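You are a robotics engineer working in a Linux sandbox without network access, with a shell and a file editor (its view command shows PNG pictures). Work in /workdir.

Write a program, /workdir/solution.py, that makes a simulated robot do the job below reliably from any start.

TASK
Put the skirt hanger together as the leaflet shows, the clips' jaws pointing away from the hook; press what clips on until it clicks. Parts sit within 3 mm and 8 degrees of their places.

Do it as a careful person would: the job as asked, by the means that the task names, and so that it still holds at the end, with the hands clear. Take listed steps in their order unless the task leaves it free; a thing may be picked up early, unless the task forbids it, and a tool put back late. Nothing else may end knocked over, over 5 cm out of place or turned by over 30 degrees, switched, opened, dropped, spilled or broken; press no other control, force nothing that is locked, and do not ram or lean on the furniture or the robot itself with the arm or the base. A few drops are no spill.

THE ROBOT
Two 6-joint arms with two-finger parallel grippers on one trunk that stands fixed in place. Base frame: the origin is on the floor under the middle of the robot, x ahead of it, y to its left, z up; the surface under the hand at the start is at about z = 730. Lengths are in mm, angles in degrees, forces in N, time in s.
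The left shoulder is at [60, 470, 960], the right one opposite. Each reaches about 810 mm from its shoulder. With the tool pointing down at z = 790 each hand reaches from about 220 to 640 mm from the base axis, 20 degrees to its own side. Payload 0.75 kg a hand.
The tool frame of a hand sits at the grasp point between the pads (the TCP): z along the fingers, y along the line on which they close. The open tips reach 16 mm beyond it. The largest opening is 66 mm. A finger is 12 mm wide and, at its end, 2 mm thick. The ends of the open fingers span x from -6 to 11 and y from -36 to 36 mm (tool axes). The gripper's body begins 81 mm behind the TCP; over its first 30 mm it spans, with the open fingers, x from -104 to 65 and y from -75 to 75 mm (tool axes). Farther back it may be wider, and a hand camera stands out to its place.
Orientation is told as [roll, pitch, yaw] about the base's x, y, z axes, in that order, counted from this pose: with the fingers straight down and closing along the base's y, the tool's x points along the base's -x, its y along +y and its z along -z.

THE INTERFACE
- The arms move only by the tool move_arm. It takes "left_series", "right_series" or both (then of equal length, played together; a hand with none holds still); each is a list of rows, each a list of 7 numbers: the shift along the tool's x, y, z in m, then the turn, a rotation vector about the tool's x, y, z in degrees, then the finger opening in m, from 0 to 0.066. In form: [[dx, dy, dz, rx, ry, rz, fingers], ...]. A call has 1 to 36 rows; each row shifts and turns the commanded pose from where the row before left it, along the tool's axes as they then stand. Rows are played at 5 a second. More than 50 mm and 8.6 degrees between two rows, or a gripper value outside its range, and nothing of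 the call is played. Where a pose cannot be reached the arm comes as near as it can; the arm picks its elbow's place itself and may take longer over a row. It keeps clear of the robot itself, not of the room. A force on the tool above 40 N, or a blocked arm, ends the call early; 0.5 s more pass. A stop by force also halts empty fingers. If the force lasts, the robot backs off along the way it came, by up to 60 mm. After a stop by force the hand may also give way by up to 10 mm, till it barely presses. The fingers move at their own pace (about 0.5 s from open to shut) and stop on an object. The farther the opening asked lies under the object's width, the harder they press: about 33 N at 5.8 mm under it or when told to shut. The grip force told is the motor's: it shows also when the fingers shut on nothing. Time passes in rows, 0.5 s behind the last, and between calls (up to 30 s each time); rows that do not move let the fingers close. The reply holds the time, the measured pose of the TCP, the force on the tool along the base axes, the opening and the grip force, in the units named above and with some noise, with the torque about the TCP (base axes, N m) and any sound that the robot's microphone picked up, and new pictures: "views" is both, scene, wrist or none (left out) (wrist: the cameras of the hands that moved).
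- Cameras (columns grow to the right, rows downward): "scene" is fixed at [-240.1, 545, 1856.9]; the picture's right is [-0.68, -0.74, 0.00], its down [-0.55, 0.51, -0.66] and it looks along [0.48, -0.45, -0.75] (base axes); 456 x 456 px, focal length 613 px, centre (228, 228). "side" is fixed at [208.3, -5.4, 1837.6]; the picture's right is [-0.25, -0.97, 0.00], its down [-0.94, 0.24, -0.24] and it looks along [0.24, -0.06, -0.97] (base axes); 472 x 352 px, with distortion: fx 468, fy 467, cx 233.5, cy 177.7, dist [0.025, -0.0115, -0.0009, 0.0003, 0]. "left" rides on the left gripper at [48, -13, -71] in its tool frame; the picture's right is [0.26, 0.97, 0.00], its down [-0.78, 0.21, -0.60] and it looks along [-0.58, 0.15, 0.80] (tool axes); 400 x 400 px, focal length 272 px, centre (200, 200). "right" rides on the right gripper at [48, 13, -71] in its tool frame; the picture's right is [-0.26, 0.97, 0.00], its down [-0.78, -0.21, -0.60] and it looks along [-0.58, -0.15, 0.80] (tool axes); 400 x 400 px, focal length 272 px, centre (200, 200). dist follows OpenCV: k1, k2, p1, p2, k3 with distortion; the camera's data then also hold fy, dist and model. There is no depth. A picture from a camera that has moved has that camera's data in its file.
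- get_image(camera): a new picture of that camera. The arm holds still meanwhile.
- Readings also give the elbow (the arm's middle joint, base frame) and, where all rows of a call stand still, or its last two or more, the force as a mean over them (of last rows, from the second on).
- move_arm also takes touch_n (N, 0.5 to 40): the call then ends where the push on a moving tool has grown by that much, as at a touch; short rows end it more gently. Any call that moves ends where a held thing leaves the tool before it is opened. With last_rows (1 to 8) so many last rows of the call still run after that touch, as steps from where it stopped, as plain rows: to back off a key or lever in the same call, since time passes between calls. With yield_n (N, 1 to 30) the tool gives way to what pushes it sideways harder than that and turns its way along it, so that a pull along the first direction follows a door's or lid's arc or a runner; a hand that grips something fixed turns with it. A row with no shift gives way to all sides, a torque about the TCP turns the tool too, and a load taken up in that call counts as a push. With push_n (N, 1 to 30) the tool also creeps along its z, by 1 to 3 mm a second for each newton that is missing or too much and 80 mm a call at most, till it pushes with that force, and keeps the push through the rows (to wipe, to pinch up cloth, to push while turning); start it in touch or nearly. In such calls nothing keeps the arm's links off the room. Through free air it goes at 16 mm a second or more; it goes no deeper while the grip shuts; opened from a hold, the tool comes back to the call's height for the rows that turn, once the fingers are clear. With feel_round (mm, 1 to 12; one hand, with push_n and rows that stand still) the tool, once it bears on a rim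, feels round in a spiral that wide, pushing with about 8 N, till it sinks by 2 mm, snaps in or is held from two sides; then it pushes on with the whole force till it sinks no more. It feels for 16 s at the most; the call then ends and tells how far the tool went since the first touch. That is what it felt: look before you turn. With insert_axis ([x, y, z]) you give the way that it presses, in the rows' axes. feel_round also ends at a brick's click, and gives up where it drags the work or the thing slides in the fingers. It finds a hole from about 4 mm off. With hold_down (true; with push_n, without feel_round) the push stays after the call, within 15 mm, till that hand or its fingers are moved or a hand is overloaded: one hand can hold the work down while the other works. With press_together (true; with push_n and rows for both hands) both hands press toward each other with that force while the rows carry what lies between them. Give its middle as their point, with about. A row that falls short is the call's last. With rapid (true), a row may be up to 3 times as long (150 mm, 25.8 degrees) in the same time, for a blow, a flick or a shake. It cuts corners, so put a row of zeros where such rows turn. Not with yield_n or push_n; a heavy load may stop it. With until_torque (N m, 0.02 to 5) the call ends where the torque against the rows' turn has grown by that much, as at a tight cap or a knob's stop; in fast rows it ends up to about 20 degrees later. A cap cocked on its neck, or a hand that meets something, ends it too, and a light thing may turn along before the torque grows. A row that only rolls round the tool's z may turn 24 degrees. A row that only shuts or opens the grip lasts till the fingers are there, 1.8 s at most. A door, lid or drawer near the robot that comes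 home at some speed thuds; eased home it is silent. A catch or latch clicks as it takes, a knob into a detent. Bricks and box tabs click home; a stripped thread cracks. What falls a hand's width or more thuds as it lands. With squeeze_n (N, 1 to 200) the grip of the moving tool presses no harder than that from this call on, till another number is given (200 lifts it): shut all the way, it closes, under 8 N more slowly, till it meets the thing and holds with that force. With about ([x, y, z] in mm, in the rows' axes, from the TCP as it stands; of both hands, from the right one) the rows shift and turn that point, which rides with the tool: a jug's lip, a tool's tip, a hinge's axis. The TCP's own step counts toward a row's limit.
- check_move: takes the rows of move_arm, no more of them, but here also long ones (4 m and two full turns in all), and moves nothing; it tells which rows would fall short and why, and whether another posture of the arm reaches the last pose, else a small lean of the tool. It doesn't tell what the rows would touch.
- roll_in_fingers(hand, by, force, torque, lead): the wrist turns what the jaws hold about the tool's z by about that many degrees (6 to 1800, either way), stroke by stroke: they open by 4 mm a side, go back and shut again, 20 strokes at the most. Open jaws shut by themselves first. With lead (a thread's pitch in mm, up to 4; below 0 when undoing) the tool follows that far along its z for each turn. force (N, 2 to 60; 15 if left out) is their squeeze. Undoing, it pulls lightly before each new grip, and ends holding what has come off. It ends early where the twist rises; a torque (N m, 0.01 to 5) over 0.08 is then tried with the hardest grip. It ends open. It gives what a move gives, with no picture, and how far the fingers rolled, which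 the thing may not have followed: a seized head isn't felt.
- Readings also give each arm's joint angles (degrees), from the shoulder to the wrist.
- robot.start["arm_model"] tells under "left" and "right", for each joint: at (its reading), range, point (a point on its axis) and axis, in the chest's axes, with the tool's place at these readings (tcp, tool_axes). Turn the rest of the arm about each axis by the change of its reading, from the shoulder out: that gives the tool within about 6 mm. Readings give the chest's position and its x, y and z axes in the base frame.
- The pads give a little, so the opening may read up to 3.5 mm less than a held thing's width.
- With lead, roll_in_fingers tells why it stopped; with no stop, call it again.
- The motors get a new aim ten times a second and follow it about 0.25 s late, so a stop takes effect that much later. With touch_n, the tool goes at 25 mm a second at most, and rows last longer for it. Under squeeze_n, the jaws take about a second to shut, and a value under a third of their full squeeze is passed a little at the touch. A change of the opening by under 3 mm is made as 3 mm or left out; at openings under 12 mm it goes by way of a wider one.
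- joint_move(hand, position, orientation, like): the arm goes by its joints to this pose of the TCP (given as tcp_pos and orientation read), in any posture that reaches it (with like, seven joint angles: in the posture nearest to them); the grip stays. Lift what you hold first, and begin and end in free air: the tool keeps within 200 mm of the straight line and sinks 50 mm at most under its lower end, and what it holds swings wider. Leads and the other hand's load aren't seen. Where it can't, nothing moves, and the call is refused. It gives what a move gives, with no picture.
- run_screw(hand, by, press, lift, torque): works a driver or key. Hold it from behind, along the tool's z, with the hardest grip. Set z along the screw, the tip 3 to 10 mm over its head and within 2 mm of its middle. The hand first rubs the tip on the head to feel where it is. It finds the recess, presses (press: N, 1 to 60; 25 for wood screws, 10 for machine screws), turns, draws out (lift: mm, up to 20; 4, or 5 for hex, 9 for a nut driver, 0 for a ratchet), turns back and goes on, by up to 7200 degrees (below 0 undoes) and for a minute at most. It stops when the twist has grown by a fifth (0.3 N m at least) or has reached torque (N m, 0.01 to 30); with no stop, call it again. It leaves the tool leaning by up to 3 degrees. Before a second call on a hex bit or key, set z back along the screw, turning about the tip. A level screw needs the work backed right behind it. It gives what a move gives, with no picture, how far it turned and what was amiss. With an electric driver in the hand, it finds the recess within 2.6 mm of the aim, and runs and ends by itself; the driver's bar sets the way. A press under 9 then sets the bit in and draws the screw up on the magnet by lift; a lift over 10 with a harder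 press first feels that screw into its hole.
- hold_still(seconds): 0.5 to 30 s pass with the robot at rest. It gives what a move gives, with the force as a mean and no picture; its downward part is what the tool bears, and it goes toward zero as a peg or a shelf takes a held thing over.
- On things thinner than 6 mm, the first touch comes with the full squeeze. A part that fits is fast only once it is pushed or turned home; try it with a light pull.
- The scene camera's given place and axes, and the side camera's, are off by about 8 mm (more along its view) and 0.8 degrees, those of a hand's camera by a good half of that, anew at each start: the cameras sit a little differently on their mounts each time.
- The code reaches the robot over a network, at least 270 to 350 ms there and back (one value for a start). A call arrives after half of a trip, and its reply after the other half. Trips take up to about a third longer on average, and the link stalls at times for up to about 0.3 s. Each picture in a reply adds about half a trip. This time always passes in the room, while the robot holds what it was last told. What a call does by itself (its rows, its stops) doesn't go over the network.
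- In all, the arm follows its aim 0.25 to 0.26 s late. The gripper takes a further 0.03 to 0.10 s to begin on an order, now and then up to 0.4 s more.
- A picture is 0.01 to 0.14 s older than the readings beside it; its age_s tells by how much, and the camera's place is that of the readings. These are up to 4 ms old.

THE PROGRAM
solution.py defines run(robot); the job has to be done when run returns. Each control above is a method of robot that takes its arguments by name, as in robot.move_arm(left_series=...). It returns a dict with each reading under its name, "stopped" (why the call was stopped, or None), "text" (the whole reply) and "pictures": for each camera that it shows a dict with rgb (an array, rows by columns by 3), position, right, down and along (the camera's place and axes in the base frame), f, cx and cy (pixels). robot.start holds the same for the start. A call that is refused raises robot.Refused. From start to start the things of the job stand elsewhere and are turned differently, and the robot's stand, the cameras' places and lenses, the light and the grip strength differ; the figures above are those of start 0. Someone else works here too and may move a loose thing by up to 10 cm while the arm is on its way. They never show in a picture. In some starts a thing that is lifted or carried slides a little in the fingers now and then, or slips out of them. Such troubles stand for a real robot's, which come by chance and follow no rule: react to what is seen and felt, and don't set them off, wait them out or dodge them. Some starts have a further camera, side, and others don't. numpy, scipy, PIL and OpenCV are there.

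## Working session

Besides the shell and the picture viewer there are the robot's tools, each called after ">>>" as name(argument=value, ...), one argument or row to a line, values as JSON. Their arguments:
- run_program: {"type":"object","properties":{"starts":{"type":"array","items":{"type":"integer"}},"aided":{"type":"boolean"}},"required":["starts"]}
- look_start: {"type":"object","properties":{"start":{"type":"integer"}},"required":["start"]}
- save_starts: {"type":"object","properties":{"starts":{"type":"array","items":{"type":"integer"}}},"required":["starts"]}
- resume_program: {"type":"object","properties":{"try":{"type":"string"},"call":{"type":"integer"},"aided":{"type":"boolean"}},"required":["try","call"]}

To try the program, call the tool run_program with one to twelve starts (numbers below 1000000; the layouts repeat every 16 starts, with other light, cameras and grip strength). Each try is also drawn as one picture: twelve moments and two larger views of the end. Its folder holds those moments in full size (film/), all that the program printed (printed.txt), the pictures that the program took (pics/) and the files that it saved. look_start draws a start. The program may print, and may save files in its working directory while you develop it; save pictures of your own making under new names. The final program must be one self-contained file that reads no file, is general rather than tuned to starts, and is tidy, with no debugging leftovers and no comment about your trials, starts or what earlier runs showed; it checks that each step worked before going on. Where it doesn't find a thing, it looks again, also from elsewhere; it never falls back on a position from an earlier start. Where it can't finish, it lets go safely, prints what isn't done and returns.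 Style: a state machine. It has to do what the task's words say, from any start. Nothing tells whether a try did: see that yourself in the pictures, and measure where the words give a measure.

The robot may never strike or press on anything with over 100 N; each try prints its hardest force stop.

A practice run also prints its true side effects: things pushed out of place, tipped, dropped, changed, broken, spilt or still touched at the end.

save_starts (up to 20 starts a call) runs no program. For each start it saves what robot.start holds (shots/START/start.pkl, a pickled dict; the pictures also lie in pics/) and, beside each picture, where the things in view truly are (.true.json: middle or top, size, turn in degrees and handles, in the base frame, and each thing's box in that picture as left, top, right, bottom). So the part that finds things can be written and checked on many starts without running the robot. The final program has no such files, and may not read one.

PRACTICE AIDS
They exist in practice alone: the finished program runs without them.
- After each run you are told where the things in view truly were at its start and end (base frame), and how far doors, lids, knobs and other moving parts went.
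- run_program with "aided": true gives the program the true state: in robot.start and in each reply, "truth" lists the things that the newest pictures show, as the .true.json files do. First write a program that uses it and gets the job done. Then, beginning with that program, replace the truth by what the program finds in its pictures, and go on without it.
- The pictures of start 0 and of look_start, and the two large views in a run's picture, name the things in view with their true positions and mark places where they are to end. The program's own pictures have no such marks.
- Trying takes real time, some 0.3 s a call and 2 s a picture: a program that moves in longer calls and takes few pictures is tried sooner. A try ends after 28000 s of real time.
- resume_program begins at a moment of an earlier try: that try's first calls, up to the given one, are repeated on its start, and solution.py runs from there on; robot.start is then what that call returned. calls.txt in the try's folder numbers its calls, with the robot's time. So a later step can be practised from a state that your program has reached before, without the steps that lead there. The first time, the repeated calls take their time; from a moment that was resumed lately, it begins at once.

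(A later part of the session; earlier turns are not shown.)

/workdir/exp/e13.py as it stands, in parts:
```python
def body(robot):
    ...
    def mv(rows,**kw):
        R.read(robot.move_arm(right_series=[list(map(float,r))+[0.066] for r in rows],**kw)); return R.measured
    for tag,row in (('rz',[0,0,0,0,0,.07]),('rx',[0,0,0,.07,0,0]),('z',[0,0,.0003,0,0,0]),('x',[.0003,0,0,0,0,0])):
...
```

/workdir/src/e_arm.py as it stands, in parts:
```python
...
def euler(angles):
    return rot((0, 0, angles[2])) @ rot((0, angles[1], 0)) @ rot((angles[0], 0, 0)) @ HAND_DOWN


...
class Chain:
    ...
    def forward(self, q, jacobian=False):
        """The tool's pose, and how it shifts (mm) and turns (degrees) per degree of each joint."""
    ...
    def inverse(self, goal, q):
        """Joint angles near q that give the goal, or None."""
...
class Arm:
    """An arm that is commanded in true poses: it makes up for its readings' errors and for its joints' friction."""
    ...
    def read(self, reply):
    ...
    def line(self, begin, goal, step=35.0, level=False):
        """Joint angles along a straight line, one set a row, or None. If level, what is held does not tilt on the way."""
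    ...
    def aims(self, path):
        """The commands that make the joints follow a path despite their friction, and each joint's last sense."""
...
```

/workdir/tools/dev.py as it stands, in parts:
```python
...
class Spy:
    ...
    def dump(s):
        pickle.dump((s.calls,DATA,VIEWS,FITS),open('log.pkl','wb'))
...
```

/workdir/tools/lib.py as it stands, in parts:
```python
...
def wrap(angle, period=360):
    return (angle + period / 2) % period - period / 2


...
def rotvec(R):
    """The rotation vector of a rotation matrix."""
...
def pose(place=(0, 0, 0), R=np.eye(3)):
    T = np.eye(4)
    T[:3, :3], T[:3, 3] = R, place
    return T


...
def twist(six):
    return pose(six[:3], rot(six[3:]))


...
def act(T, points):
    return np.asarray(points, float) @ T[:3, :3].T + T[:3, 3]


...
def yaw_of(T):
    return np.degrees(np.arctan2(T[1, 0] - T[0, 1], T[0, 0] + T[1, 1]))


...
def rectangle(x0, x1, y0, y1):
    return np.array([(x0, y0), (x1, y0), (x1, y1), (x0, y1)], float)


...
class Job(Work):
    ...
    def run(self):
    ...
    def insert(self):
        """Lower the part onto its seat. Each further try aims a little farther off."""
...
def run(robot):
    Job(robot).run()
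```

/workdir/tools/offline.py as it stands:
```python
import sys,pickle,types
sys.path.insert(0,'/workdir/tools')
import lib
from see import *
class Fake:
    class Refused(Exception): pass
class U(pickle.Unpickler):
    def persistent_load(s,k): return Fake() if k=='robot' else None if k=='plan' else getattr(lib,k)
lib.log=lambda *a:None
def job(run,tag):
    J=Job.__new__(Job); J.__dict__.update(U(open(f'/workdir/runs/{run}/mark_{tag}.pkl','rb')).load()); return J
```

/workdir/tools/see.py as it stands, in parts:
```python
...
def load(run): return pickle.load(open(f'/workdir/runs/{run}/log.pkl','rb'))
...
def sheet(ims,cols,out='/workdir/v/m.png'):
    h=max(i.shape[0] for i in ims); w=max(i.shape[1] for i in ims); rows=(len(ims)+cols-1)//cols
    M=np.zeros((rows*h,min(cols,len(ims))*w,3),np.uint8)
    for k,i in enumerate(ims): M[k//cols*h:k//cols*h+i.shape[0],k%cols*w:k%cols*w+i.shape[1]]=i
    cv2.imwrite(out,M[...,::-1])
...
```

```bash
cd /workdir; cat > /tmp/fr.py <<'EOF'
import sys; sys.path.insert(0,'/workdir/tools')
from offline import *
import glob,os
for r in sorted(glob.glob('/workdir/runs/'+sys.argv[1]+'_*')):
    b=os.path.basename(r); out=[]
    for t in ['ready']+list(range(1,17)):
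        if os.path.exists(r+f'/mark_{t}.pkl'):
            J=job(b,t); d=(J.frame-J.home)[:2,3]; out.append('%d,%d,%d'%(*d,wrap(yaw_of(J.frame)+90)))
    print(b[9:],*out)
EOF
python3 /tmp/fr.py 035; python3 /tmp/fr.py 033
```

```text
128 4,0,0 6,1,0 10,4,1 14,6,1 15,8,1 14,6,1 16,11,1 19,13,2 20,16,2 22,19,1 22,20,1 23,21,1 20,22,1 43,38,4 26,40,3
130 0,4,0 0,3,0 2,4,0 2,3,0 2,5,0 2,5,1 4,6,1 7,8,1 8,9,1 10,11,1 10,11,1 10,13,1 8,13,1 11,15,1 11,13,1 12,12,1 13,14,0
131 5,0,0 7,1,0 9,3,0 9,3,0 9,3,0 10,0,0 10,5,0 10,7,0 12,8,0 14,9,0 14,11,0 17,14,0 23,18,0 23,18,1 23,19,1 26,22,1 26,23,1
133 1,0,0 2,1,0 3,1,0 4,2,0 5,4,0 6,3,0 7,3,0 9,6,0 11,7,0 11,9,0 13,11,0 15,14,0 16,15,0 14,14,0 14,13,0 14,15,0 16,16,0
134 1,-2,0 3,-2,0 5,0,0 5,0,0 5,0,0 6,-1,0 9,2,0 12,5,0 13,8,0 14,9,0 15,10,0 19,14,0 18,11,0 18,12,0 18,14,-1 18,14,-1 17,14,-2
135 -1,8,0 0,4,0 4,6,0 9,14,0 9,12,0 12,9,0 9,10,0 13,12,0 14,14,0 16,17,0 16,18,0 19,22,0 20,15,0 22,16,0 24,18,0 27,19,0 27,22,0
136 -3,0,0 2,5,0 3,6,0 5,8,0 5,11,0 3,10,0 7,13,0 10,16,0 12,19,0 13,21,0 13,21,0 14,21,0 12,22,0 5,21,-1 5,20,-1 4,19,-1 5,22,0
138 3,1,0 5,5,0 8,11,-1 10,12,-1 8,13,-1 11,8,-1 11,10,-1 11,9,-1 12,11,-2 13,12,-2 15,13,-2 17,18,-2 18,16,-2 18,16,-2 19,17,-2 20,18,-2 20,18,-2
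139 0,5,-1 5,12,-1 6,12,-1 17,22,-1 19,22,-2
141 0,1,0 8,3,0 31,31,0 30,26,0
112 7,0,0
113 0,-1,0 0,-9,0 -2,-9,0 0,-7,0 -2,-9,0 0,-13,0 2,-14,-1 4,-13,0 7,-8,-1 9,-5,0 11,-2,-1 11,-2,-1 12,-2,-1 16,2,-1 17,0,-1 20,3,0 20,4,0
116 0,4,0 0,0,0 0,-3,-1 1,-2,0 0,-3,0 2,-6,0 4,-3,-1 3,-2,-1 5,-2,-1 6,0,-1 6,1,-2 8,2,-1 8,0,-1 7,0,-1 9,0,-1 12,3,-2 11,3,-2
121 1,6,0 -2,-1,0 0,2,0 1,0,0 3,5,0 2,2,0 2,6,1 3,6,0 4,6,1 6,9,0 6,9,1 8,12,0 9,14,0 12,15,0 12,15,1 14,18,0 16,19,0
122 0,1,0 -2,3,0 -2,3,0 5,12,-1 5,18,-1 6,15,-1 7,17,-1 9,19,-1 8,20,-1 10,21,0 11,25,0 12,26,0 8,25,-1 8,26,-1 10,24,-2 11,26,-1
123 1,0,0 2,0,0 3,-4,0 7,-13,0 8,-10,0 9,-13,0 9,-13,1 10,-13,1 10,-11,1 10,-11,0 11,-12,0 14,-10,0 11,-8,0 11,-8,0 11,-9,0 11,-13,0
124 0,2,0 0,1,0 -3,-8,-1 -1,-8,0 -2,-8,0 -2,-9,0 -1,-9,0 0,-8,0 1,-8,0 3,-8,0 4,-8,0 6,-6,0 9,-7,0 10,-4,0 11,-6,0 13,-4,0 13,-4,-1
125 0,0,0 6,4,0
126 2,1,0 -2,-2,0 -3,-8,-1 -5,-11,0 -5,-10,0 -4,-13,0 -3,-13,0 -3,-14,0 -2,-12,0 -2,-11,0 0,-11,0 0,-9,0 1,-7,0 0,-6,0 2,-7,0 2,-8,0 4,-4,0
127 2,0,0 2,-7,0 2,-11,0 1,-13,0 1,-11,0 1,-13,0 2,-11,-1 3,-11,0 4,-6,-1 7,-6,0 7,-6,-1 10,-4,0 11,-5,0 11,-4,-1 14,0,0 16,3,0 19,4,0
```

```bash
cd /workdir; cat > tools/aims.py <<'EOF'
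"""Reconstruct joint commands of logged runs -> /tmp/aims.pkl"""
import sys; sys.path.insert(0,'/workdir/tools')
from offline import *
import glob,os
out={}
for r in sum((sorted(glob.glob('/workdir/runs/'+p+'_*')) for p in sys.argv[1:]),[]):
    b=os.path.basename(r)
    calls=load(b)[0]
    class R: start=calls[0][2]
    if 'arm_model' not in R.start or 'pictures' not in R.start: continue
    for name in ('left','right'):
        a=Arm(R,name); cmd=None; rec=[]
        for n,(k,kw,rep) in enumerate(calls[1:],1):
            if k=='joint_move' and kw['hand']==name:
                a.read(rep); T=pose(kw['position'],euler(kw['orientation'])); cmd=a.chain.inverse(T,a.q); continue
            if k!='move_arm' or name+'_series' not in kw or cmd is None: continue
            q0=a.q; path=[cmd]; T=a.chain.forward(cmd)
            for row in kw[name+'_series']:
                T=T@twist(np.r_[np.array(row[:3])*1000,row[3:6]])
                c=a.chain.inverse(T,path[-1]); path.append(path[-1] if c is None else c)
            a.read(rep); cmd=path[-1]
            if rep['stopped']: continue
            Tm,Jm=a.chain.forward(a.q,True)
            tau=np.degrees(Jm[:3]).T@a.force/1000+Jm[3:].T@np.array(rep[name+'_moment'])
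            rec.append(dict(n=n,q0=q0,q=a.q,path=np.array(path),tau=tau,z=Tm[2,3],width=a.width,T=Tm,force=a.force))
        out[b,name]=(a.chain,rec)
    print(b,flush=True)
pickle.dump({k:v[1] for k,v in out.items()},open('/tmp/aims.pkl','wb'))
EOF
time python3 tools/aims.py 035 033 | tail -1
cat > /tmp/pl.py <<'EOF'
import sys; sys.path.insert(0,'/workdir/tools')
from offline import *
D=pickle.load(open('/tmp/aims.pkl','rb'))
try:
    import matplotlib; print('mpl')
except Exception as e: print(e)
print([ (k,len(v)) for k,v in D.items()][:4])
EOF
python3 /tmp/pl.py
```

```text
033_start127
No module named 'matplotlib'
[(('035_start128', 'left'), 141), (('035_start128', 'right'), 1303), (('035_start130', 'left'), 115), (('035_start130', 'right'), 437)]
real	0m47.439s
user	0m46.046s
sys	0m1.154s
```

```bash
cd /workdir; cat > /tmp/pl.py <<'EOF'
import sys; sys.path.insert(0,'/workdir/tools')
from offline import *
D=pickle.load(open('/tmp/aims.pkl','rb'))
calls=load('035_start128')[0]
class R: start=calls[0][2]
def feats(q):
    # horizontal levers: upper arm, forearm, hand
    a2=np.radians(q[1]+11.3); a3=np.radians(q[1]+q[2])
    up=306*np.sin(a2); fore=300*np.cos(a3); hand=200*np.cos(np.radians(q[1]+q[2]+q[4]))
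    return up,fore,hand
a=Arm(R,'right'); q=D['035_start128','right'][100]['q']; print(q,feats(q),sum(feats(q)),np.linalg.norm((a.chain.forward(q)[:3,3]-a.chain.points[1])[:2]))
for j in (0,1,2,3,4,5):
  print('joint',j)
  for key in [k for k in D if k[1]=='right'][:7]:
    rows=[]
    for r in D[key]:
        p=r['path'][:,j]; d=np.diff(p); nz=np.flatnonzero(np.abs(d)>0.02)
        if not len(nz) or r['z']<772: continue
        s=np.sign(d[nz[-1]]); k=nz[-1]
        while k>0 and d[k-1]*s>=-0.02: k-=1
        if (p[-1]-p[k])*s<3.5: continue
        rows.append((s,p[-1]-r['q'][j],r['tau'][j],*feats(r['q'])))
    A=np.array(rows); s=A[:,0]
    g={1:(A[:,3]+A[:,4]*0.6+A[:,5]*0.25)/300-1.2,2:(A[:,4]+0.4*A[:,5])/300-0.6,4:A[:,5]/200}.get(j,(A[:,3]+A[:,4]+A[:,5])/300-1.5)
    X=np.c_[s*0+1,s,g,s*g]; o=''
    for col in (1,2):
        c,*_=np.linalg.lstsq(X,A[:,col],rcond=None); c0,*_=np.linalg.lstsq(X[:,:2],A[:,col],rcond=None)
        o+=' | %s rms %.2f (const %.2f)'%(np.round(c,2),np.std(A[:,col]-X@c),np.std(A[:,col]-X[:,:2]@c0))
    print(' ',key[0][9:],len(A),o)
EOF
python3 /tmp/pl.py
```

```text
[ 54.16  43.38  81.77  -5.46  55.26 -34.24] (np.float64(249.67722100245751), np.float64(-172.71877393150234), np.float64(-199.9949212652006)) -123.03647419424541 493.945285458358
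joint 0
  128 166  | [0.37 0.25 0.27 0.01] rms 0.19 (const 0.21) | [0.43 0.12 0.16 0.1 ] rms 0.36 (const 0.37)
  130 78  | [-0.21 -0.18 -0.19 -0.15] rms 0.21 (const 0.23) | [0.07 0.36 0.04 0.18] rms 0.26 (const 0.27)
  131 72  | [-0.07 -0.02  0.05 -0.15] rms 0.16 (const 0.17) | [ 0.46 -0.23  0.2  -0.01] rms 0.29 (const 0.30)
  133 66  | [-0.08 -0.06 -0.01 -0.12] rms 0.13 (const 0.14) | [-0.02  0.31 -0.    0.19] rms 0.20 (const 0.21)
  134 74  | [-0.18  0.04 -0.18 -0.1 ] rms 0.14 (const 0.16) | [-0.06  0.41 -0.03  0.22] rms 0.24 (const 0.25)
  135 82  | [ 0.22 -0.16  0.17 -0.14] rms 0.20 (const 0.22) | [-0.08  0.36 -0.04  0.2 ] rms 0.22 (const 0.23)
  136 89  | [-0.07 -0.07 -0.04 -0.1 ] rms 0.24 (const 0.24) | [0.31 0.01 0.12 0.05] rms 0.25 (const 0.25)
joint 1
  128 323  | [-2.37  1.19 -1.15  0.41] rms 0.29 (const 0.44) | [ 0.87 -0.14  0.57  0.21] rms 0.87 (const 0.89)
  130 130  | [-1.58  1.46 -0.52  0.73] rms 0.25 (const 0.42) | [1.5  0.72 1.18 0.97] rms 0.85 (const 0.97)
  131 111  | [-2.03  1.23 -0.94  0.47] rms 0.23 (const 0.44) | [1.38 0.67 1.   0.95] rms 0.72 (const 0.83)
  133 109  | [-2.37  1.21 -1.14  0.45] rms 0.21 (const 0.45) | [1.59 0.58 1.17 0.8 ] rms 0.76 (const 0.85)
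  134 122  | [-2.07  1.23 -0.7   0.46] rms 0.19 (const 0.35) | [1.25 0.26 0.91 0.57] rms 0.62 (const 0.69)
  135 129  | [-2.07  1.37 -0.85  0.53] rms 0.30 (const 0.47) | [1.51 0.44 1.06 0.73] rms 0.88 (const 0.95)
  136 137  | [-1.35  1.38 -0.76  0.58] rms 0.37 (const 0.51) | [1.41 0.64 0.95 0.77] rms 0.73 (const 0.84)
joint 2
  128 228  | [-0.58  0.17 -0.27 -0.19] rms 0.46 (const 0.46) | [-0.5  -3.64 -0.63 -1.07] rms 0.61 (const 0.63)
  130 89  | [-1.55  0.67 -0.33 -0.03] rms 0.65 (const 0.65) | [-0.84 -4.63 -0.84 -1.74] rms 0.59 (const 0.71)
  131 71  | [-0.85  0.77 -0.29  0.27] rms 0.35 (const 0.36) | [-0.99 -4.94 -0.89 -2.04] rms 0.53 (const 0.67)
  133 68  | [-0.21  0.09  0.03 -0.32] rms 0.32 (const 0.33) | [-1.21 -4.31 -1.06 -1.49] rms 0.47 (const 0.56)
  134 76  | [-0.99  0.36 -0.39 -0.11] rms 0.24 (const 0.26) | [-0.99 -3.93 -0.8  -1.36] rms 0.42 (const 0.52)
  135 83  | [-1.09  0.35 -0.3  -0.11] rms 0.45 (const 0.45) | [-0.66 -3.19 -0.69 -0.68] rms 0.71 (const 0.73)
  136 94  | [-2.11  0.92 -0.71  0.29] rms 0.55 (const 0.57) | [-0.73 -4.75 -0.59 -1.89] rms 0.59 (const 0.71)
joint 3
  128 126  | [-0.05  0.09 -0.06 -0.04] rms 0.22 (const 0.23) | [ 0.03 -0.14  0.03 -0.11] rms 0.12 (const 0.12)
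  130 19  | [ 0.04  0.19 -0.02  0.04] rms 0.18 (const 0.18) | [-0.43  0.06 -0.2   0.02] rms 0.16 (const 0.18)
  131 14  | [ 0.49 -0.41  0.32 -0.27] rms 0.16 (const 0.18) | [-0.43  0.25 -0.21  0.11] rms 0.15 (const 0.16)
  133 16  | [-0.14  0.28 -0.11  0.07] rms 0.24 (const 0.25) | [-0.26 -0.14 -0.15 -0.08] rms 0.11 (const 0.13)
  134 17  | [-0.21  0.05 -0.15 -0.03] rms 0.29 (const 0.30) | [-0.43 -0.1  -0.22 -0.05] rms 0.13 (const 0.16)
  135 16  | [-0.15  0.36 -0.12  0.15] rms 0.23 (const 0.24) | [-0.18  0.04 -0.1   0.01] rms 0.15 (const 0.16)
  136 28  | [-0.22  0.27 -0.13  0.02] rms 0.17 (const 0.18) | [ 0.02 -0.23  0.01 -0.1 ] rms 0.16 (const 0.16)
joint 4
  128 211  | [1.25 1.89 1.62 1.86] rms 0.38 (const 0.38) | [7.6  5.07 7.58 4.09] rms 1.12 (const 1.13)
  130 101  | [-4.48  7.27 -4.82  7.14] rms 0.43 (const 0.44) | [ 8.41 13.92  8.58 13.02] rms 1.11 (const 1.16)
  131 79  | [-0.43  1.58 -0.32  1.5 ] rms 0.25 (const 0.25) | [16.26 12.76 16.22 11.89] rms 1.14 (const 1.15)
  133 77  | [-0.16  0.26  0.06  0.13] rms 0.24 (const 0.24) | [29.07  0.79 29.19 -0.04] rms 1.13 (const 1.16)
  134 88  | [-4.56  0.37 -4.69  0.28] rms 0.21 (const 0.21) | [14.14  6.62 14.35  5.9 ] rms 0.99 (const 1.02)
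  135 92  | [-1.42 -0.95 -1.56 -1.06] rms 0.31 (const 0.31) | [14.16 13.73 14.34 12.95] rms 1.14 (const 1.16)
  136 111  | [0.89 5.34 0.78 5.23] rms 0.32 (const 0.33) | [10.23 11.95 10.35 11.3 ] rms 1.07 (const 1.11)
joint 5
  128 222  | [ 0.98  0.05  0.61 -0.11] rms 0.33 (const 0.39) | [-0.02 -0.07 -0.01 -0.  ] rms 0.04 (const 0.04)
  130 83  | [-0.22  0.34 -0.18  0.08] rms 0.30 (const 0.31) | [ 0.01 -0.05  0.01 -0.  ] rms 0.03 (const 0.03)
  131 76  | [-0.05  0.43 -0.04  0.08] rms 0.23 (const 0.23) | [-0.01 -0.08 -0.   -0.01] rms 0.03 (const 0.03)
  133 71  | [-0.12  0.41 -0.04  0.02] rms 0.23 (const 0.24) | [-0.01 -0.04 -0.01  0.01] rms 0.03 (const 0.03)
  134 76  | [-0.3   0.03 -0.22 -0.1 ] rms 0.38 (const 0.39) | [ 0.05 -0.07  0.02 -0.  ] rms 0.03 (const 0.03)
  135 86  | [ 0.31  0.17  0.26 -0.01] rms 0.35 (const 0.36) | [ 0.02 -0.05  0.01  0.  ] rms 0.04 (const 0.04)
  136 94  | [-0.14  0.31 -0.02  0.02] rms 0.26 (const 0.26) | [-0.   -0.08  0.   -0.01] rms 0.03 (const 0.03)
```

```bash
cd /workdir; cat > /tmp/pl.py <<'EOF'
import sys; sys.path.insert(0,'/workdir/tools')
from offline import *
D=pickle.load(open('/tmp/aims.pkl','rb'))
calls=load('035_start128')[0]
class R: start=calls[0][2]
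a=Arm(R,'right'); ch=a.chain
def levers(q):
    T,J=ch.forward(q,True); return np.degrees(J[2])   # dz per rad for each joint
def scatter(xs,ys,cs,xr,yr,title):
    im=np.full((260,470,3),255,np.uint8)
    for y in np.arange(np.ceil(yr[0]),yr[1]+.01): 
        v=int(255-(y-yr[0])/(yr[1]-yr[0])*250); cv2.line(im,(0,v),(470,v),(210,210,210)); cv2.putText(im,'%d'%y,(0,v),0,.35,(0,0,0))
    for x,y,c in zip(xs,ys,cs): cv2.circle(im,(int((x-xr[0])/(xr[1]-xr[0])*460),int(255-(y-yr[0])/(yr[1]-yr[0])*250)),2,(255,0,0) if c>0 else (0,0,255),-1)
    cv2.putText(im,title,(20,12),0,.45,(0,0,0)); cv2.rectangle(im,(0,0),(469,259),(0,0,0)); return im
ims=[]
for key in [('035_start128','right'),('035_start130','right'),('035_start136','right')]:
  for j in (1,2):
    rows=[]
    for r in D[key]:
        p=r['path'][:,j]; d=np.diff(p); nz=np.flatnonzero(np.abs(d)>0.02)
        if not len(nz) or r['z']<765: continue
        s=np.sign(d[nz[-1]]); k=nz[-1]
        while k>0 and d[k-1]*s>=-0.02: k-=1
        if (p[-1]-p[k])*s<2.5: continue
        rows.append((s,p[-1]-r['q'][j],r['tau'][j],r['n'],abs(levers(r['q'])[j])))
    A=np.array(rows)
    ims+=[scatter(A[:,3],A[:,1],A[:,0],(0,A[:,3].max()),(-3,2),f'{key[0]} j{j} defl vs n'),scatter(A[:,4],A[:,1],A[:,0],(100,650),(-3,2),'defl vs lever 100..650'),scatter(A[:,4],A[:,2],A[:,0],(100,650),(-4,4),'tau vs lever')]
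sheet(ims,3)
EOF
python3 /tmp/pl.py
```

```text
(no output)
```

View /workdir/v/m.png

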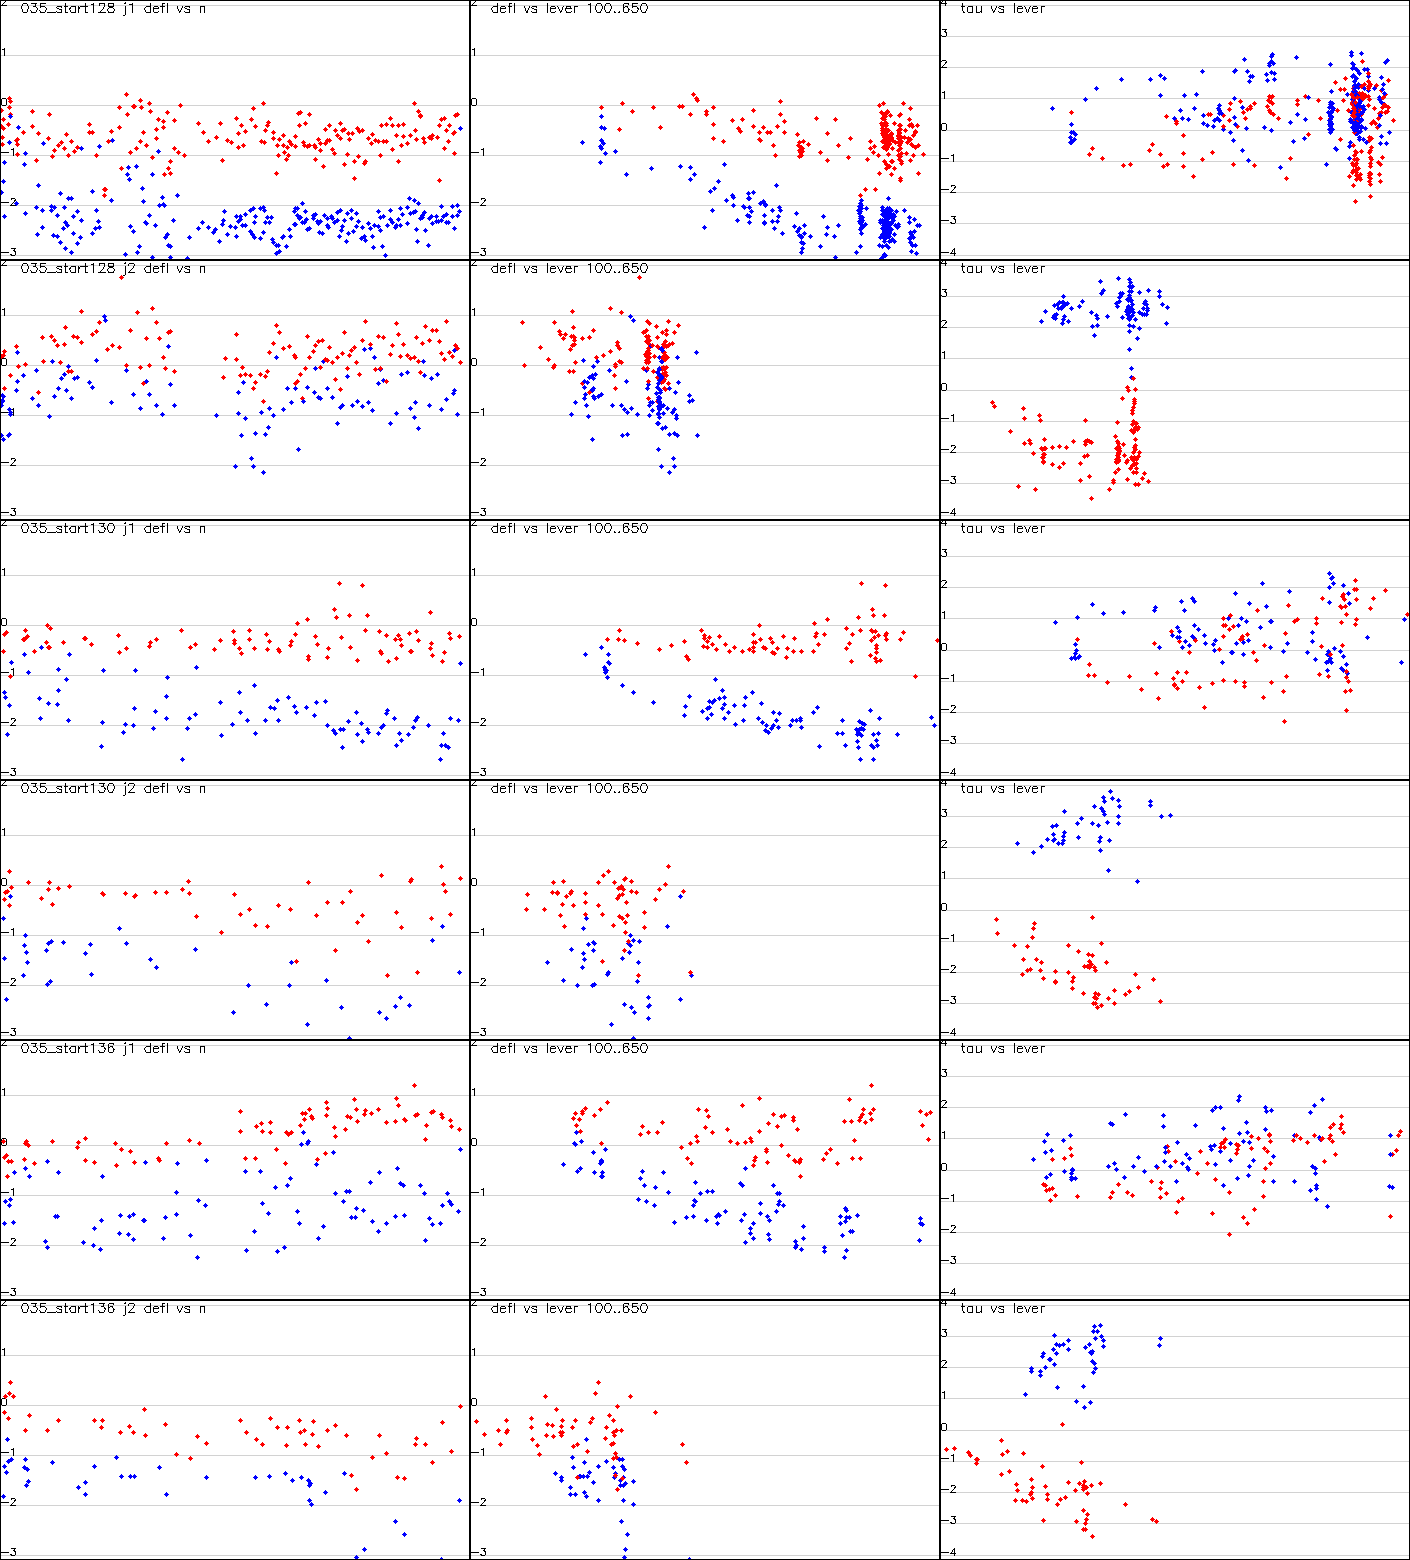

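```bash
cd /workdir; sed -n 100,103p runs/035_start130/calls.txt | cut -c1-400; cat > /tmp/dr.py <<'EOF'
import sys; sys.path.insert(0,'/workdir/tools')
from offline import *
b=sys.argv[1]; calls=load(b)[0]
print(calls[200][2]['text'][:900]); print(calls[200][1])
class R: start=calls[0][2]
a=Arm(R,'right')
def replay(fn):
    T=None; out=[]
    for n,(k,kw,rep) in enumerate(calls[1:],1):
        if k=='joint_move' and kw['hand']=='right': T=pose(kw['position'],euler(kw['orientation'])); print('reset',n) if fn is F0 else 0; continue
        if k!='move_arm' or 'right_series' not in kw or T is None: continue
        for row in kw['right_series']: T=fn(T,np.array(row))
        M=pose(rep['right_tcp_pos'],euler(rep['right_orientation']))
        out.append(np.r_[n,(M-T)[:3,3],rotvec(M[:3,:3]@T[:3,:3].T)])
    return np.array(out)
F0=lambda T,r:T@twist(np.r_[r[:3]*1000,r[3:6]])
def rnd(a,b): return lambda T,r:T@twist(np.r_[np.round(r[:3],a)*1000,np.round(r[3:6],b)])
for name,fn in (('exact',F0),('4,1',rnd(4,1)),('4,2',rnd(4,2)),('5,2',rnd(5,2)),('4,4',rnd(4,4)),('3,3',rnd(3,3))):
    o=replay(fn); print(name)
    for part in np.array_split(o,6): print('  ',np.median(part,0),part.std(0)[1:])
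EOF
python3 /tmp/dr.py 035_start130
```

```text
100 329.9 s move_arm
101 334.4 s move_arm
102 338.2 s move_arm
103 340.9 s move_arm
time: 550.1
left_tcp_pos: [294.8, 392.0, 941.4]
left_orientation: [2.8, 2.8, -22.1]
left_ft_force: [1.0, -0.4, -0.5]
left_moment: [0.02, 0.01, 0.03]
left_grip_width: 66.1
left_grasp_force: 0.1
left_joint angles: [20.7, -14.2, 0.0, 128.8, -3.1, 68.3, -0.4]
left_elbow: [45.1, 475.8, 1265.0]
right_tcp_pos: [280.3, -83.2, 766.6]
right_orientation: [-0.9, -1.3, 90.3]
right_ft_force: [1.4, 3.0, -3.9]
right_moment: [0.08, -0.04, -0.05]
right_grip_width: 18.0
right_grasp_force: 0.0
right_joint angles: [60.4, 35.0, 0.0, 98.2, -0.3, 45.3, -29.8]
right_elbow: [169.0, -277.9, 1171.2]
right joints allow a turn about the tool's z of: [200.0, -140.0]
chest position: [0.2, 0.0, 959.9]
chest axes: [[1.0, 0.0, 0.0], [0.0, 1.0, 0.0], [0.0, 0.0, 1.0]]
{'right_series': [[-0.003491236723489024, -0.002083188443562051, -0.014149762353147367, 0.48283979246308, -0.836901185643769, 0.008611656767342695, 0.018], [-0.00022395862431724467, -0.00016775561469609102, -0.005089881505371636, 0.010249152382394197, -0.011196311074431291, 0.00329735333498386, 0.018], [-0.00012540958597750772, -0.00011157516758152041, -0.005033628549158266, 0.0025161731550786973, 0.0023654520009989913, 0.0033046423867401234, 0.018], [-2.7380649342088504e-05, -5.5677743369813014e-05, -0.004975440652624116, -0.00521482711888094, 0.01592193973819935, 0.003310217714511137, 0.018], [0.0, 0.0, 0.0, 0.0, 0.0, 0.0, 0.018]]}
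reset 2
exact
   [63.   -3.   -4.45 -8.4  -1.03  0.93 -0.01] [2.89 3.38 5.95 0.6  0.48 0.23]
   [191.    -3.18  -6.12  -8.91  -1.14   0.8    0.05] [2.25 3.26 7.3  0.76 0.51 0.26]
   [300.    -3.96  -6.24  -8.92  -0.76   0.71  -0.01] [2.92 2.84 8.35 0.76 0.62 0.25]
   [373.    -3.37  -7.91  -7.62  -0.76   0.71  -0.  ] [3.02 3.24 7.72 0.8  0.66 0.25]
   [446.    -5.22  -6.92 -13.19  -1.06   1.05   0.14] [ 3.73  4.83 12.13  1.11  1.02  0.22]
   [518.5   -5.96  -5.32 -11.86  -0.44   1.32   0.03] [ 4.06  3.73 10.73  0.93  1.01  0.25]
4,1
   [63.   -6.42 -4.29 -9.23 -1.42  1.64  0.24] [4.51 3.9  6.62 0.77 0.65 0.4 ]
   [191.   -10.13  -6.46  -7.9   -1.96   2.36   0.81] [3.28 3.42 8.41 0.78 0.58 0.33]
   [300.    -9.96  -4.28  -5.53  -0.39   3.97   0.93] [4.34 3.08 9.99 1.12 1.13 0.53]
   [373.   -12.17  -5.97  -5.74   0.66   4.63   1.46] [ 4.88  4.4  10.98  0.86  0.72  0.38]
   [446.   -17.57  -2.71 -15.21   0.21   5.79   1.74] [ 5.33  5.11 12.33  1.12  1.07  0.38]
   [518.5  -17.34  -1.76 -20.45   0.69   6.39   2.18] [ 9.11  5.54 15.26  0.93  1.08  0.47]
4,2
   [63.   -2.96 -3.76 -7.45 -0.92  0.85  0.03] [2.9  2.99 5.84 0.59 0.48 0.23]
   [191.    -3.13  -3.77  -6.81  -1.03   0.73   0.03] [2.24 3.33 7.31 0.75 0.51 0.26]
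   [300.    -2.98  -2.75  -6.66  -0.65   0.67   0.02] [2.91 2.94 8.15 0.76 0.62 0.25]
   [373.    -2.86  -4.02  -5.45  -0.65   0.65  -0.04] [3.07 3.28 7.62 0.79 0.66 0.24]
   [446.    -4.65  -3.24 -11.24  -0.9    1.     0.08] [ 3.72  4.91 11.95  1.11  1.02  0.23]
   [518.5   -5.04  -1.55 -11.28  -0.31   1.26   0.01] [ 4.02  3.73 10.7   0.92  1.    0.26]
5,2
   [63.   -2.99 -4.13 -8.04 -0.92  0.85  0.03] [2.87 3.29 5.9  0.59 0.48 0.23]
   [191.    -3.02  -5.82  -8.63  -1.03   0.73   0.03] [2.24 3.25 7.23 0.75 0.51 0.26]
   [300.    -4.11  -5.99  -8.67  -0.65   0.67   0.02] [2.96 2.86 8.25 0.76 0.62 0.25]
   [373.    -3.66  -7.57  -7.29  -0.65   0.65  -0.04] [3.07 3.21 7.62 0.79 0.66 0.24]
   [446.    -5.38  -6.73 -12.96  -0.9    1.     0.08] [ 3.73  4.88 11.99  1.11  1.02  0.23]
   [518.5   -5.93  -5.11 -11.6   -0.31   1.26   0.01] [ 4.06  3.74 10.67  0.92  1.    0.26]
4,4
   [63.   -3.   -3.77 -7.44 -1.03  0.93 -0.01] [2.91 3.05 5.89 0.6  0.48 0.23]
   [191.    -3.26  -3.96  -7.04  -1.14   0.8    0.05] [2.25 3.34 7.38 0.76 0.51 0.26]
   [300.    -2.67  -2.93  -7.05  -0.76   0.71  -0.01] [2.9  2.92 8.24 0.76 0.62 0.25]
   [373.    -2.3   -4.07  -5.72  -0.77   0.71  -0.  ] [3.02 3.3  7.72 0.8  0.66 0.25]
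   [446.    -4.6   -3.15 -11.94  -1.06   1.05   0.14] [ 3.73  4.85 12.09  1.11  1.02  0.22]
   [518.5   -5.04  -1.52 -11.59  -0.44   1.32   0.03] [ 4.03  3.72 10.75  0.93  1.01  0.25]
3,3
   [ 63.   -10.73   9.3   -8.87  -1.03   0.93  -0.  ] [5.53 4.55 6.12 0.6  0.48 0.23]
   [191.   -18.95  10.23  -2.45  -1.13   0.81   0.04] [3.14 3.68 8.24 0.76 0.51 0.26]
   [300.   -24.05   8.74  15.29  -0.75   0.71  -0.01] [ 3.31  3.5  12.1   0.76  0.62  0.25]
   [373.   -22.93   6.76  11.99  -0.76   0.71  -0.01] [3.53 3.74 8.31 0.8  0.66 0.25]
   [446.   -26.64  14.39  13.41  -1.06   1.04   0.13] [ 5.29  5.29 12.71  1.11  1.02  0.22]
   [518.5  -32.95  19.01  12.24  -0.44   1.32   0.02] [ 4.12  3.9  11.34  0.93  1.01  0.25]
```

```bash
cd /workdir; cat > /tmp/dr.py <<'EOF'
import sys; sys.path.insert(0,'/workdir/tools')
from offline import *
D=pickle.load(open('/tmp/aims.pkl','rb'))
def sense(p,m):
    d=np.diff(p); nz=np.flatnonzero(np.abs(d)>0.02)
    if not len(nz): return 0
    s=np.sign(d[nz[-1]]); k=nz[-1]
    while k>0 and d[k-1]*s>=-0.02: k-=1
    return s if (p[-1]-p[k])*s>m else 0
F0=lambda T,r:T@twist(np.r_[r[:3]*1000,r[3:6]])
def rnd(a,b): return lambda T,r:T@twist(np.r_[np.round(r[:3],a)*1000,np.round(r[3:6],b)])
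for b in sys.argv[1:]:
    calls=load(b)[0]
    class R: start=calls[0][2]
    a=Arm(R,'right'); rec={r['n']:r for r in D[b,'right']}
    for name,fn in (('exact',F0),('4,2',rnd(4,2)),('4,3',rnd(4,3)),('4,4',rnd(4,4)),('5,2',rnd(5,2)),('5,3',rnd(5,3)),('6,2',rnd(6,2))):
        T=None; rows=[]
        for n,(k,kw,rep) in enumerate(calls[1:],1):
            if k=='joint_move' and kw['hand']=='right': T=pose(kw['position'],euler(kw['orientation'])); continue
            if k!='move_arm' or 'right_series' not in kw or T is None: continue
            for row in kw['right_series']: T=fn(T,np.array(row))
            r=rec.get(n)
            if not r or r['z']<765: continue
            s=[sense(r['path'][:,j],m) for j,m in ((0,1.5),(1,2.5),(2,2.5))]
            w=act(T,(0,0,-200))-a.chain.points[1]; m=act(r['T'],(0,0,-200))-a.chain.points[1]
            sph=lambda w:np.array([np.arctan2(w[1],w[0])*450,np.arctan2(w[2],np.hypot(*w[:2]))*450,np.linalg.norm(w)])
            rows.append([*s,*(sph(m)-sph(w)),np.hypot(*m[:2])/450-1,n])
        A=np.array(rows); o=[]
        for sel,cols,y in ((A[:,0]!=0,[0],3),((A[:,1]!=0)&(A[:,2]!=0),[1,2],4),(A[:,2]!=0,[2],5)):
            B=A[sel]; X=np.c_[np.ones(len(B)),B[:,cols]]; X=np.c_[X,X*B[:,6:7]]
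            c,*_=np.linalg.lstsq(X,B[:,y],rcond=None); e=B[:,y]-X@c; o.append('%.2f'%np.std(e))
            if name=='exact': o.append(str(np.round(c,1))+' t:'+str(np.round([np.mean(p) for p in np.array_split(e,6)],1)))
        print(b,name,*o)
EOF
python3 /tmp/dr.py 035_start130 035_start136 035_start128 035_start133
```

```text
035_start130 exact 1.59 [-1.7 -0.7  2.1  2.6] t:[ 1.3  1.2  0.3 -1.  -1.1 -0.7] 1.20 [-12.    5.6   1.8 -13.7   8.9   2.4] t:[ 0.8  0.6 -0.9 -0.9 -0.3  0.6] 1.33 [-3.2  1.7  0.4 -2.2] t:[ 1.   0.6  0.1 -1.5 -0.5  0.2]
035_start130 4,2 1.14 0.75 0.81
035_start130 4,3 1.13 0.85 0.81
035_start130 4,4 1.13 0.84 0.81
035_start130 5,2 1.63 1.12 1.40
035_start130 5,3 1.57 1.22 1.32
035_start130 6,2 1.65 1.12 1.41
035_start136 exact 1.91 [-0.1 -1.1  1.6  1.4] t:[ 0.5  1.   1.2 -0.3 -1.4 -1.1] 1.60 [ -9.4   7.    3.1 -13.3   8.6   3.6] t:[-1.  -0.8 -1.3  0.2  1.2  1.7] 1.31 [-3.8  1.4  1.1 -2.1] t:[ 1.7  0.3 -0.3 -0.4 -0.6 -0.9]
035_start136 4,2 1.15 0.69 0.87
035_start136 4,3 1.28 0.93 0.99
035_start136 4,4 1.24 0.86 0.97
035_start136 5,2 1.92 1.23 1.19
035_start136 5,3 1.94 1.68 1.34
035_start136 6,2 1.92 1.23 1.19
035_start128 exact 1.45 [ 1.1 -1.5 -3.9  0.6] t:[ 0.   0.4 -1.1 -0.4 -0.1  1.1] 1.39 [-10.4   6.1   2.  -12.9   4.7  -0.9] t:[-0.1 -0.6 -0.5 -0.6 -0.   1.8] 1.16 [-1.1  1.5  1.4 -2.3] t:[ 0.1  0.8 -0.8  0.1  0.  -0.1]
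035_start128 4,2 1.12 1.02 0.98
035_start128 4,3 1.17 1.04 1.04
035_start128 4,4 1.17 1.04 1.04
035_start128 5,2 1.34 1.40 1.07
035_start128 5,3 1.45 1.40 1.17
035_start128 6,2 1.34 1.38 1.06
035_start133 exact 0.96 [ 0.3 -1.3  0.1  1.8] t:[-0.1  0.1 -0.4 -0.3 -0.   0.7] 0.93 [-10.3   5.2   1.5 -13.    5.1   0.7] t:[-0.   0.4  0.3  0.5  0.  -1.4] 0.85 [-1.   1.6  1.3 -1.9] t:[ 0.1 -0.3 -0.3  0.5 -0.2  0.1]
035_start133 4,2 0.89 0.62 0.74
035_start133 4,3 0.87 0.66 0.78
035_start133 4,4 0.88 0.65 0.77
035_start133 5,2 0.94 0.81 0.88
035_start133 5,3 0.95 0.94 0.87
035_start133 6,2 0.96 0.81 0.88
```

```bash
cd /workdir; sed -i 's/T=T@twist(np.r_\[np.array(row\[:3\])\*1000,row\[3:6\]\])/T=T@twist(np.r_[np.round(row[:3],4)*1000,np.round(row[3:6],2)])/' tools/aims.py; python3 tools/aims.py 035 033 032| tail -1
cat > /tmp/fit.py <<'EOF'
import sys; sys.path.insert(0,'/workdir/tools')
from offline import *
D=pickle.load(open('/tmp/aims.pkl','rb'))
calls=load('035_start128')[0]
class R: start=calls[0][2]
ch=Arm(R,'right').chain
def sense(p,m):
    d=np.diff(p); nz=np.flatnonzero(np.abs(d)>0.02)
    if not len(nz): return 0
    s=np.sign(d[nz[-1]]); k=nz[-1]
    while k>0 and d[k-1]*s>=-0.02: k-=1
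    return s if (p[-1]-p[k])*s>m else 0
def lev(q):
    q=np.radians(q); e=306*np.sin(q[1]+np.radians(11.3)); f=300*np.cos(q[1]+q[2]); h=200*np.cos(q[1]+q[2]+q[4])
    return e,f,h
q=D['035_start128','right'][100]['q']; T,J=ch.forward(q,True); print(q,np.degrees(J[2]),lev(q),ch.points,ch.at)
EOF
python3 /tmp/fit.py
```

```text
032_start8
[ 54.16  43.38  81.77  -5.46  55.26 -34.24] [   0.   -493.7  -244.36  -12.75    1.83    0.  ] (np.float64(249.67722100245751), np.float64(-172.71877393150234), np.float64(-199.9949212652006)) [[  60.  -470.1  911.9]
 [  60.  -470.1  960. ]
 [ 136.8 -455.1 1255.7]
 [ 332.  -417.1 1234.1]
 [ 429.6 -398.1 1223.3]
 [ 427.4 -398.8 1118.6]] [11.03  3.6  92.6  -0.14 85.04 10.82]
```

```bash
cd /workdir; cat >> /tmp/fit.py <<'EOF'
R_=[]
for i,(key,rec) in enumerate(D.items()):
    for r in rec:
        if r['z']<766: continue
        L=-np.degrees(ch.forward(r['q'],True)[1][2])
        R_.append([i,key[1]=='left',*[sense(r['path'][:,j],m) for j,m in enumerate((1.5,2.5,2.5,1.5,1.5,1.5))],*(r['path'][-1]-r['q']),*L,*r['tau']])
A=np.array(R_); run=A[:,0]; S=A[:,2:8]; d=A[:,8:14]; L=A[:,14:20]/500; tau=A[:,20:26]
np.save('/tmp/fr.npy',A)
def rob(X,y):
    w=np.ones(len(y))
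    for _ in range(8):
        c,*_=np.linalg.lstsq(X*w[:,None],y*w,rcond=None); e=y-X@c; s=1.48*np.median(abs(e)); w=1/np.sqrt(np.maximum(1,abs(e)/s/1.5))
    return c,e,s
one=np.ones(len(A))
for j,F in ((0,[one,L[:,1]]),(1,[one,L[:,1]]),(1,[one,L[:,1],L[:,2],L[:,4]]),(2,[one,L[:,2]]),(2,[one,L[:,2],L[:,4]]),(3,[one]),(3,[one,L[:,3]]),(4,[one]),(4,[one,L[:,4]]),(5,[one])):
    m=S[:,j]!=0; F=np.array(F).T; X=np.c_[F,F*S[:,j:j+1]][m]
    c,e,s=rob(X,d[m,j]); print('j',j,m.sum(),np.round(c,2),'mad %.2f rms %.2f'%(s,e.std()))
    per=[]
    for i in np.unique(run):
        k=run[m]==i
        if k.sum()>30: per.append(rob(np.c_[np.ones(k.sum()),S[m,j][k]],e[k])[0])
    print('     per-run offset sd, slack sd',np.std(per,0))
EOF
python3 /tmp/fit.py
```

```text
[ 54.16  43.38  81.77  -5.46  55.26 -34.24] [   0.   -493.7  -244.36  -12.75    1.83    0.  ] (np.float64(249.67722100245751), np.float64(-172.71877393150234), np.float64(-199.9949212652006)) [[  60.  -470.1  911.9]
 [  60.  -470.1  960. ]
 [ 136.8 -455.1 1255.7]
 [ 332.  -417.1 1234.1]
 [ 429.6 -398.1 1223.3]
 [ 427.4 -398.8 1118.6]] [11.03  3.6  92.6  -0.14 85.04 10.82]
j 0 4883 [-0.14  0.14  0.34 -0.13] mad 0.17 rms 0.29
     per-run offset sd, slack sd [0.09 0.05]
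j 1 7012 [ 0.19 -1.52  0.04  0.77] mad 0.23 rms 0.31
     per-run offset sd, slack sd [0.13 0.04]
j 1 7012 [ 0.19 -1.75  0.37  1.33  0.16  0.81 -0.29 -0.37] mad 0.21 rms 0.29
     per-run offset sd, slack sd [0.12 0.03]
j 2 4288 [-0.37 -0.11  0.39  0.19] mad 0.35 rms 0.51
     per-run offset sd, slack sd [0.25 0.07]
j 2 4288 [-0.54  0.24 -0.9   0.38  0.25 -0.34] mad 0.35 rms 0.51
     per-run offset sd, slack sd [0.24 0.07]
j 3 2157 [-0.03  0.14] mad 0.26 rms 0.43
     per-run offset sd, slack sd [0.18 0.09]
j 3 2157 [-0.   -2.    0.09  0.26] mad 0.24 rms 0.39
     per-run offset sd, slack sd [0.15 0.09]
j 4 7165 [-0.09  0.09] mad 0.30 rms 0.34
     per-run offset sd, slack sd [0.14 0.03]
j 4 7165 [-0.08 -0.44  0.08  0.15] mad 0.30 rms 0.34
     per-run offset sd, slack sd [0.15 0.03]
j 5 5279 [-0.01  0.3 ] mad 0.27 rms 0.36
     per-run offset sd, slack sd [0.09 0.07]
```

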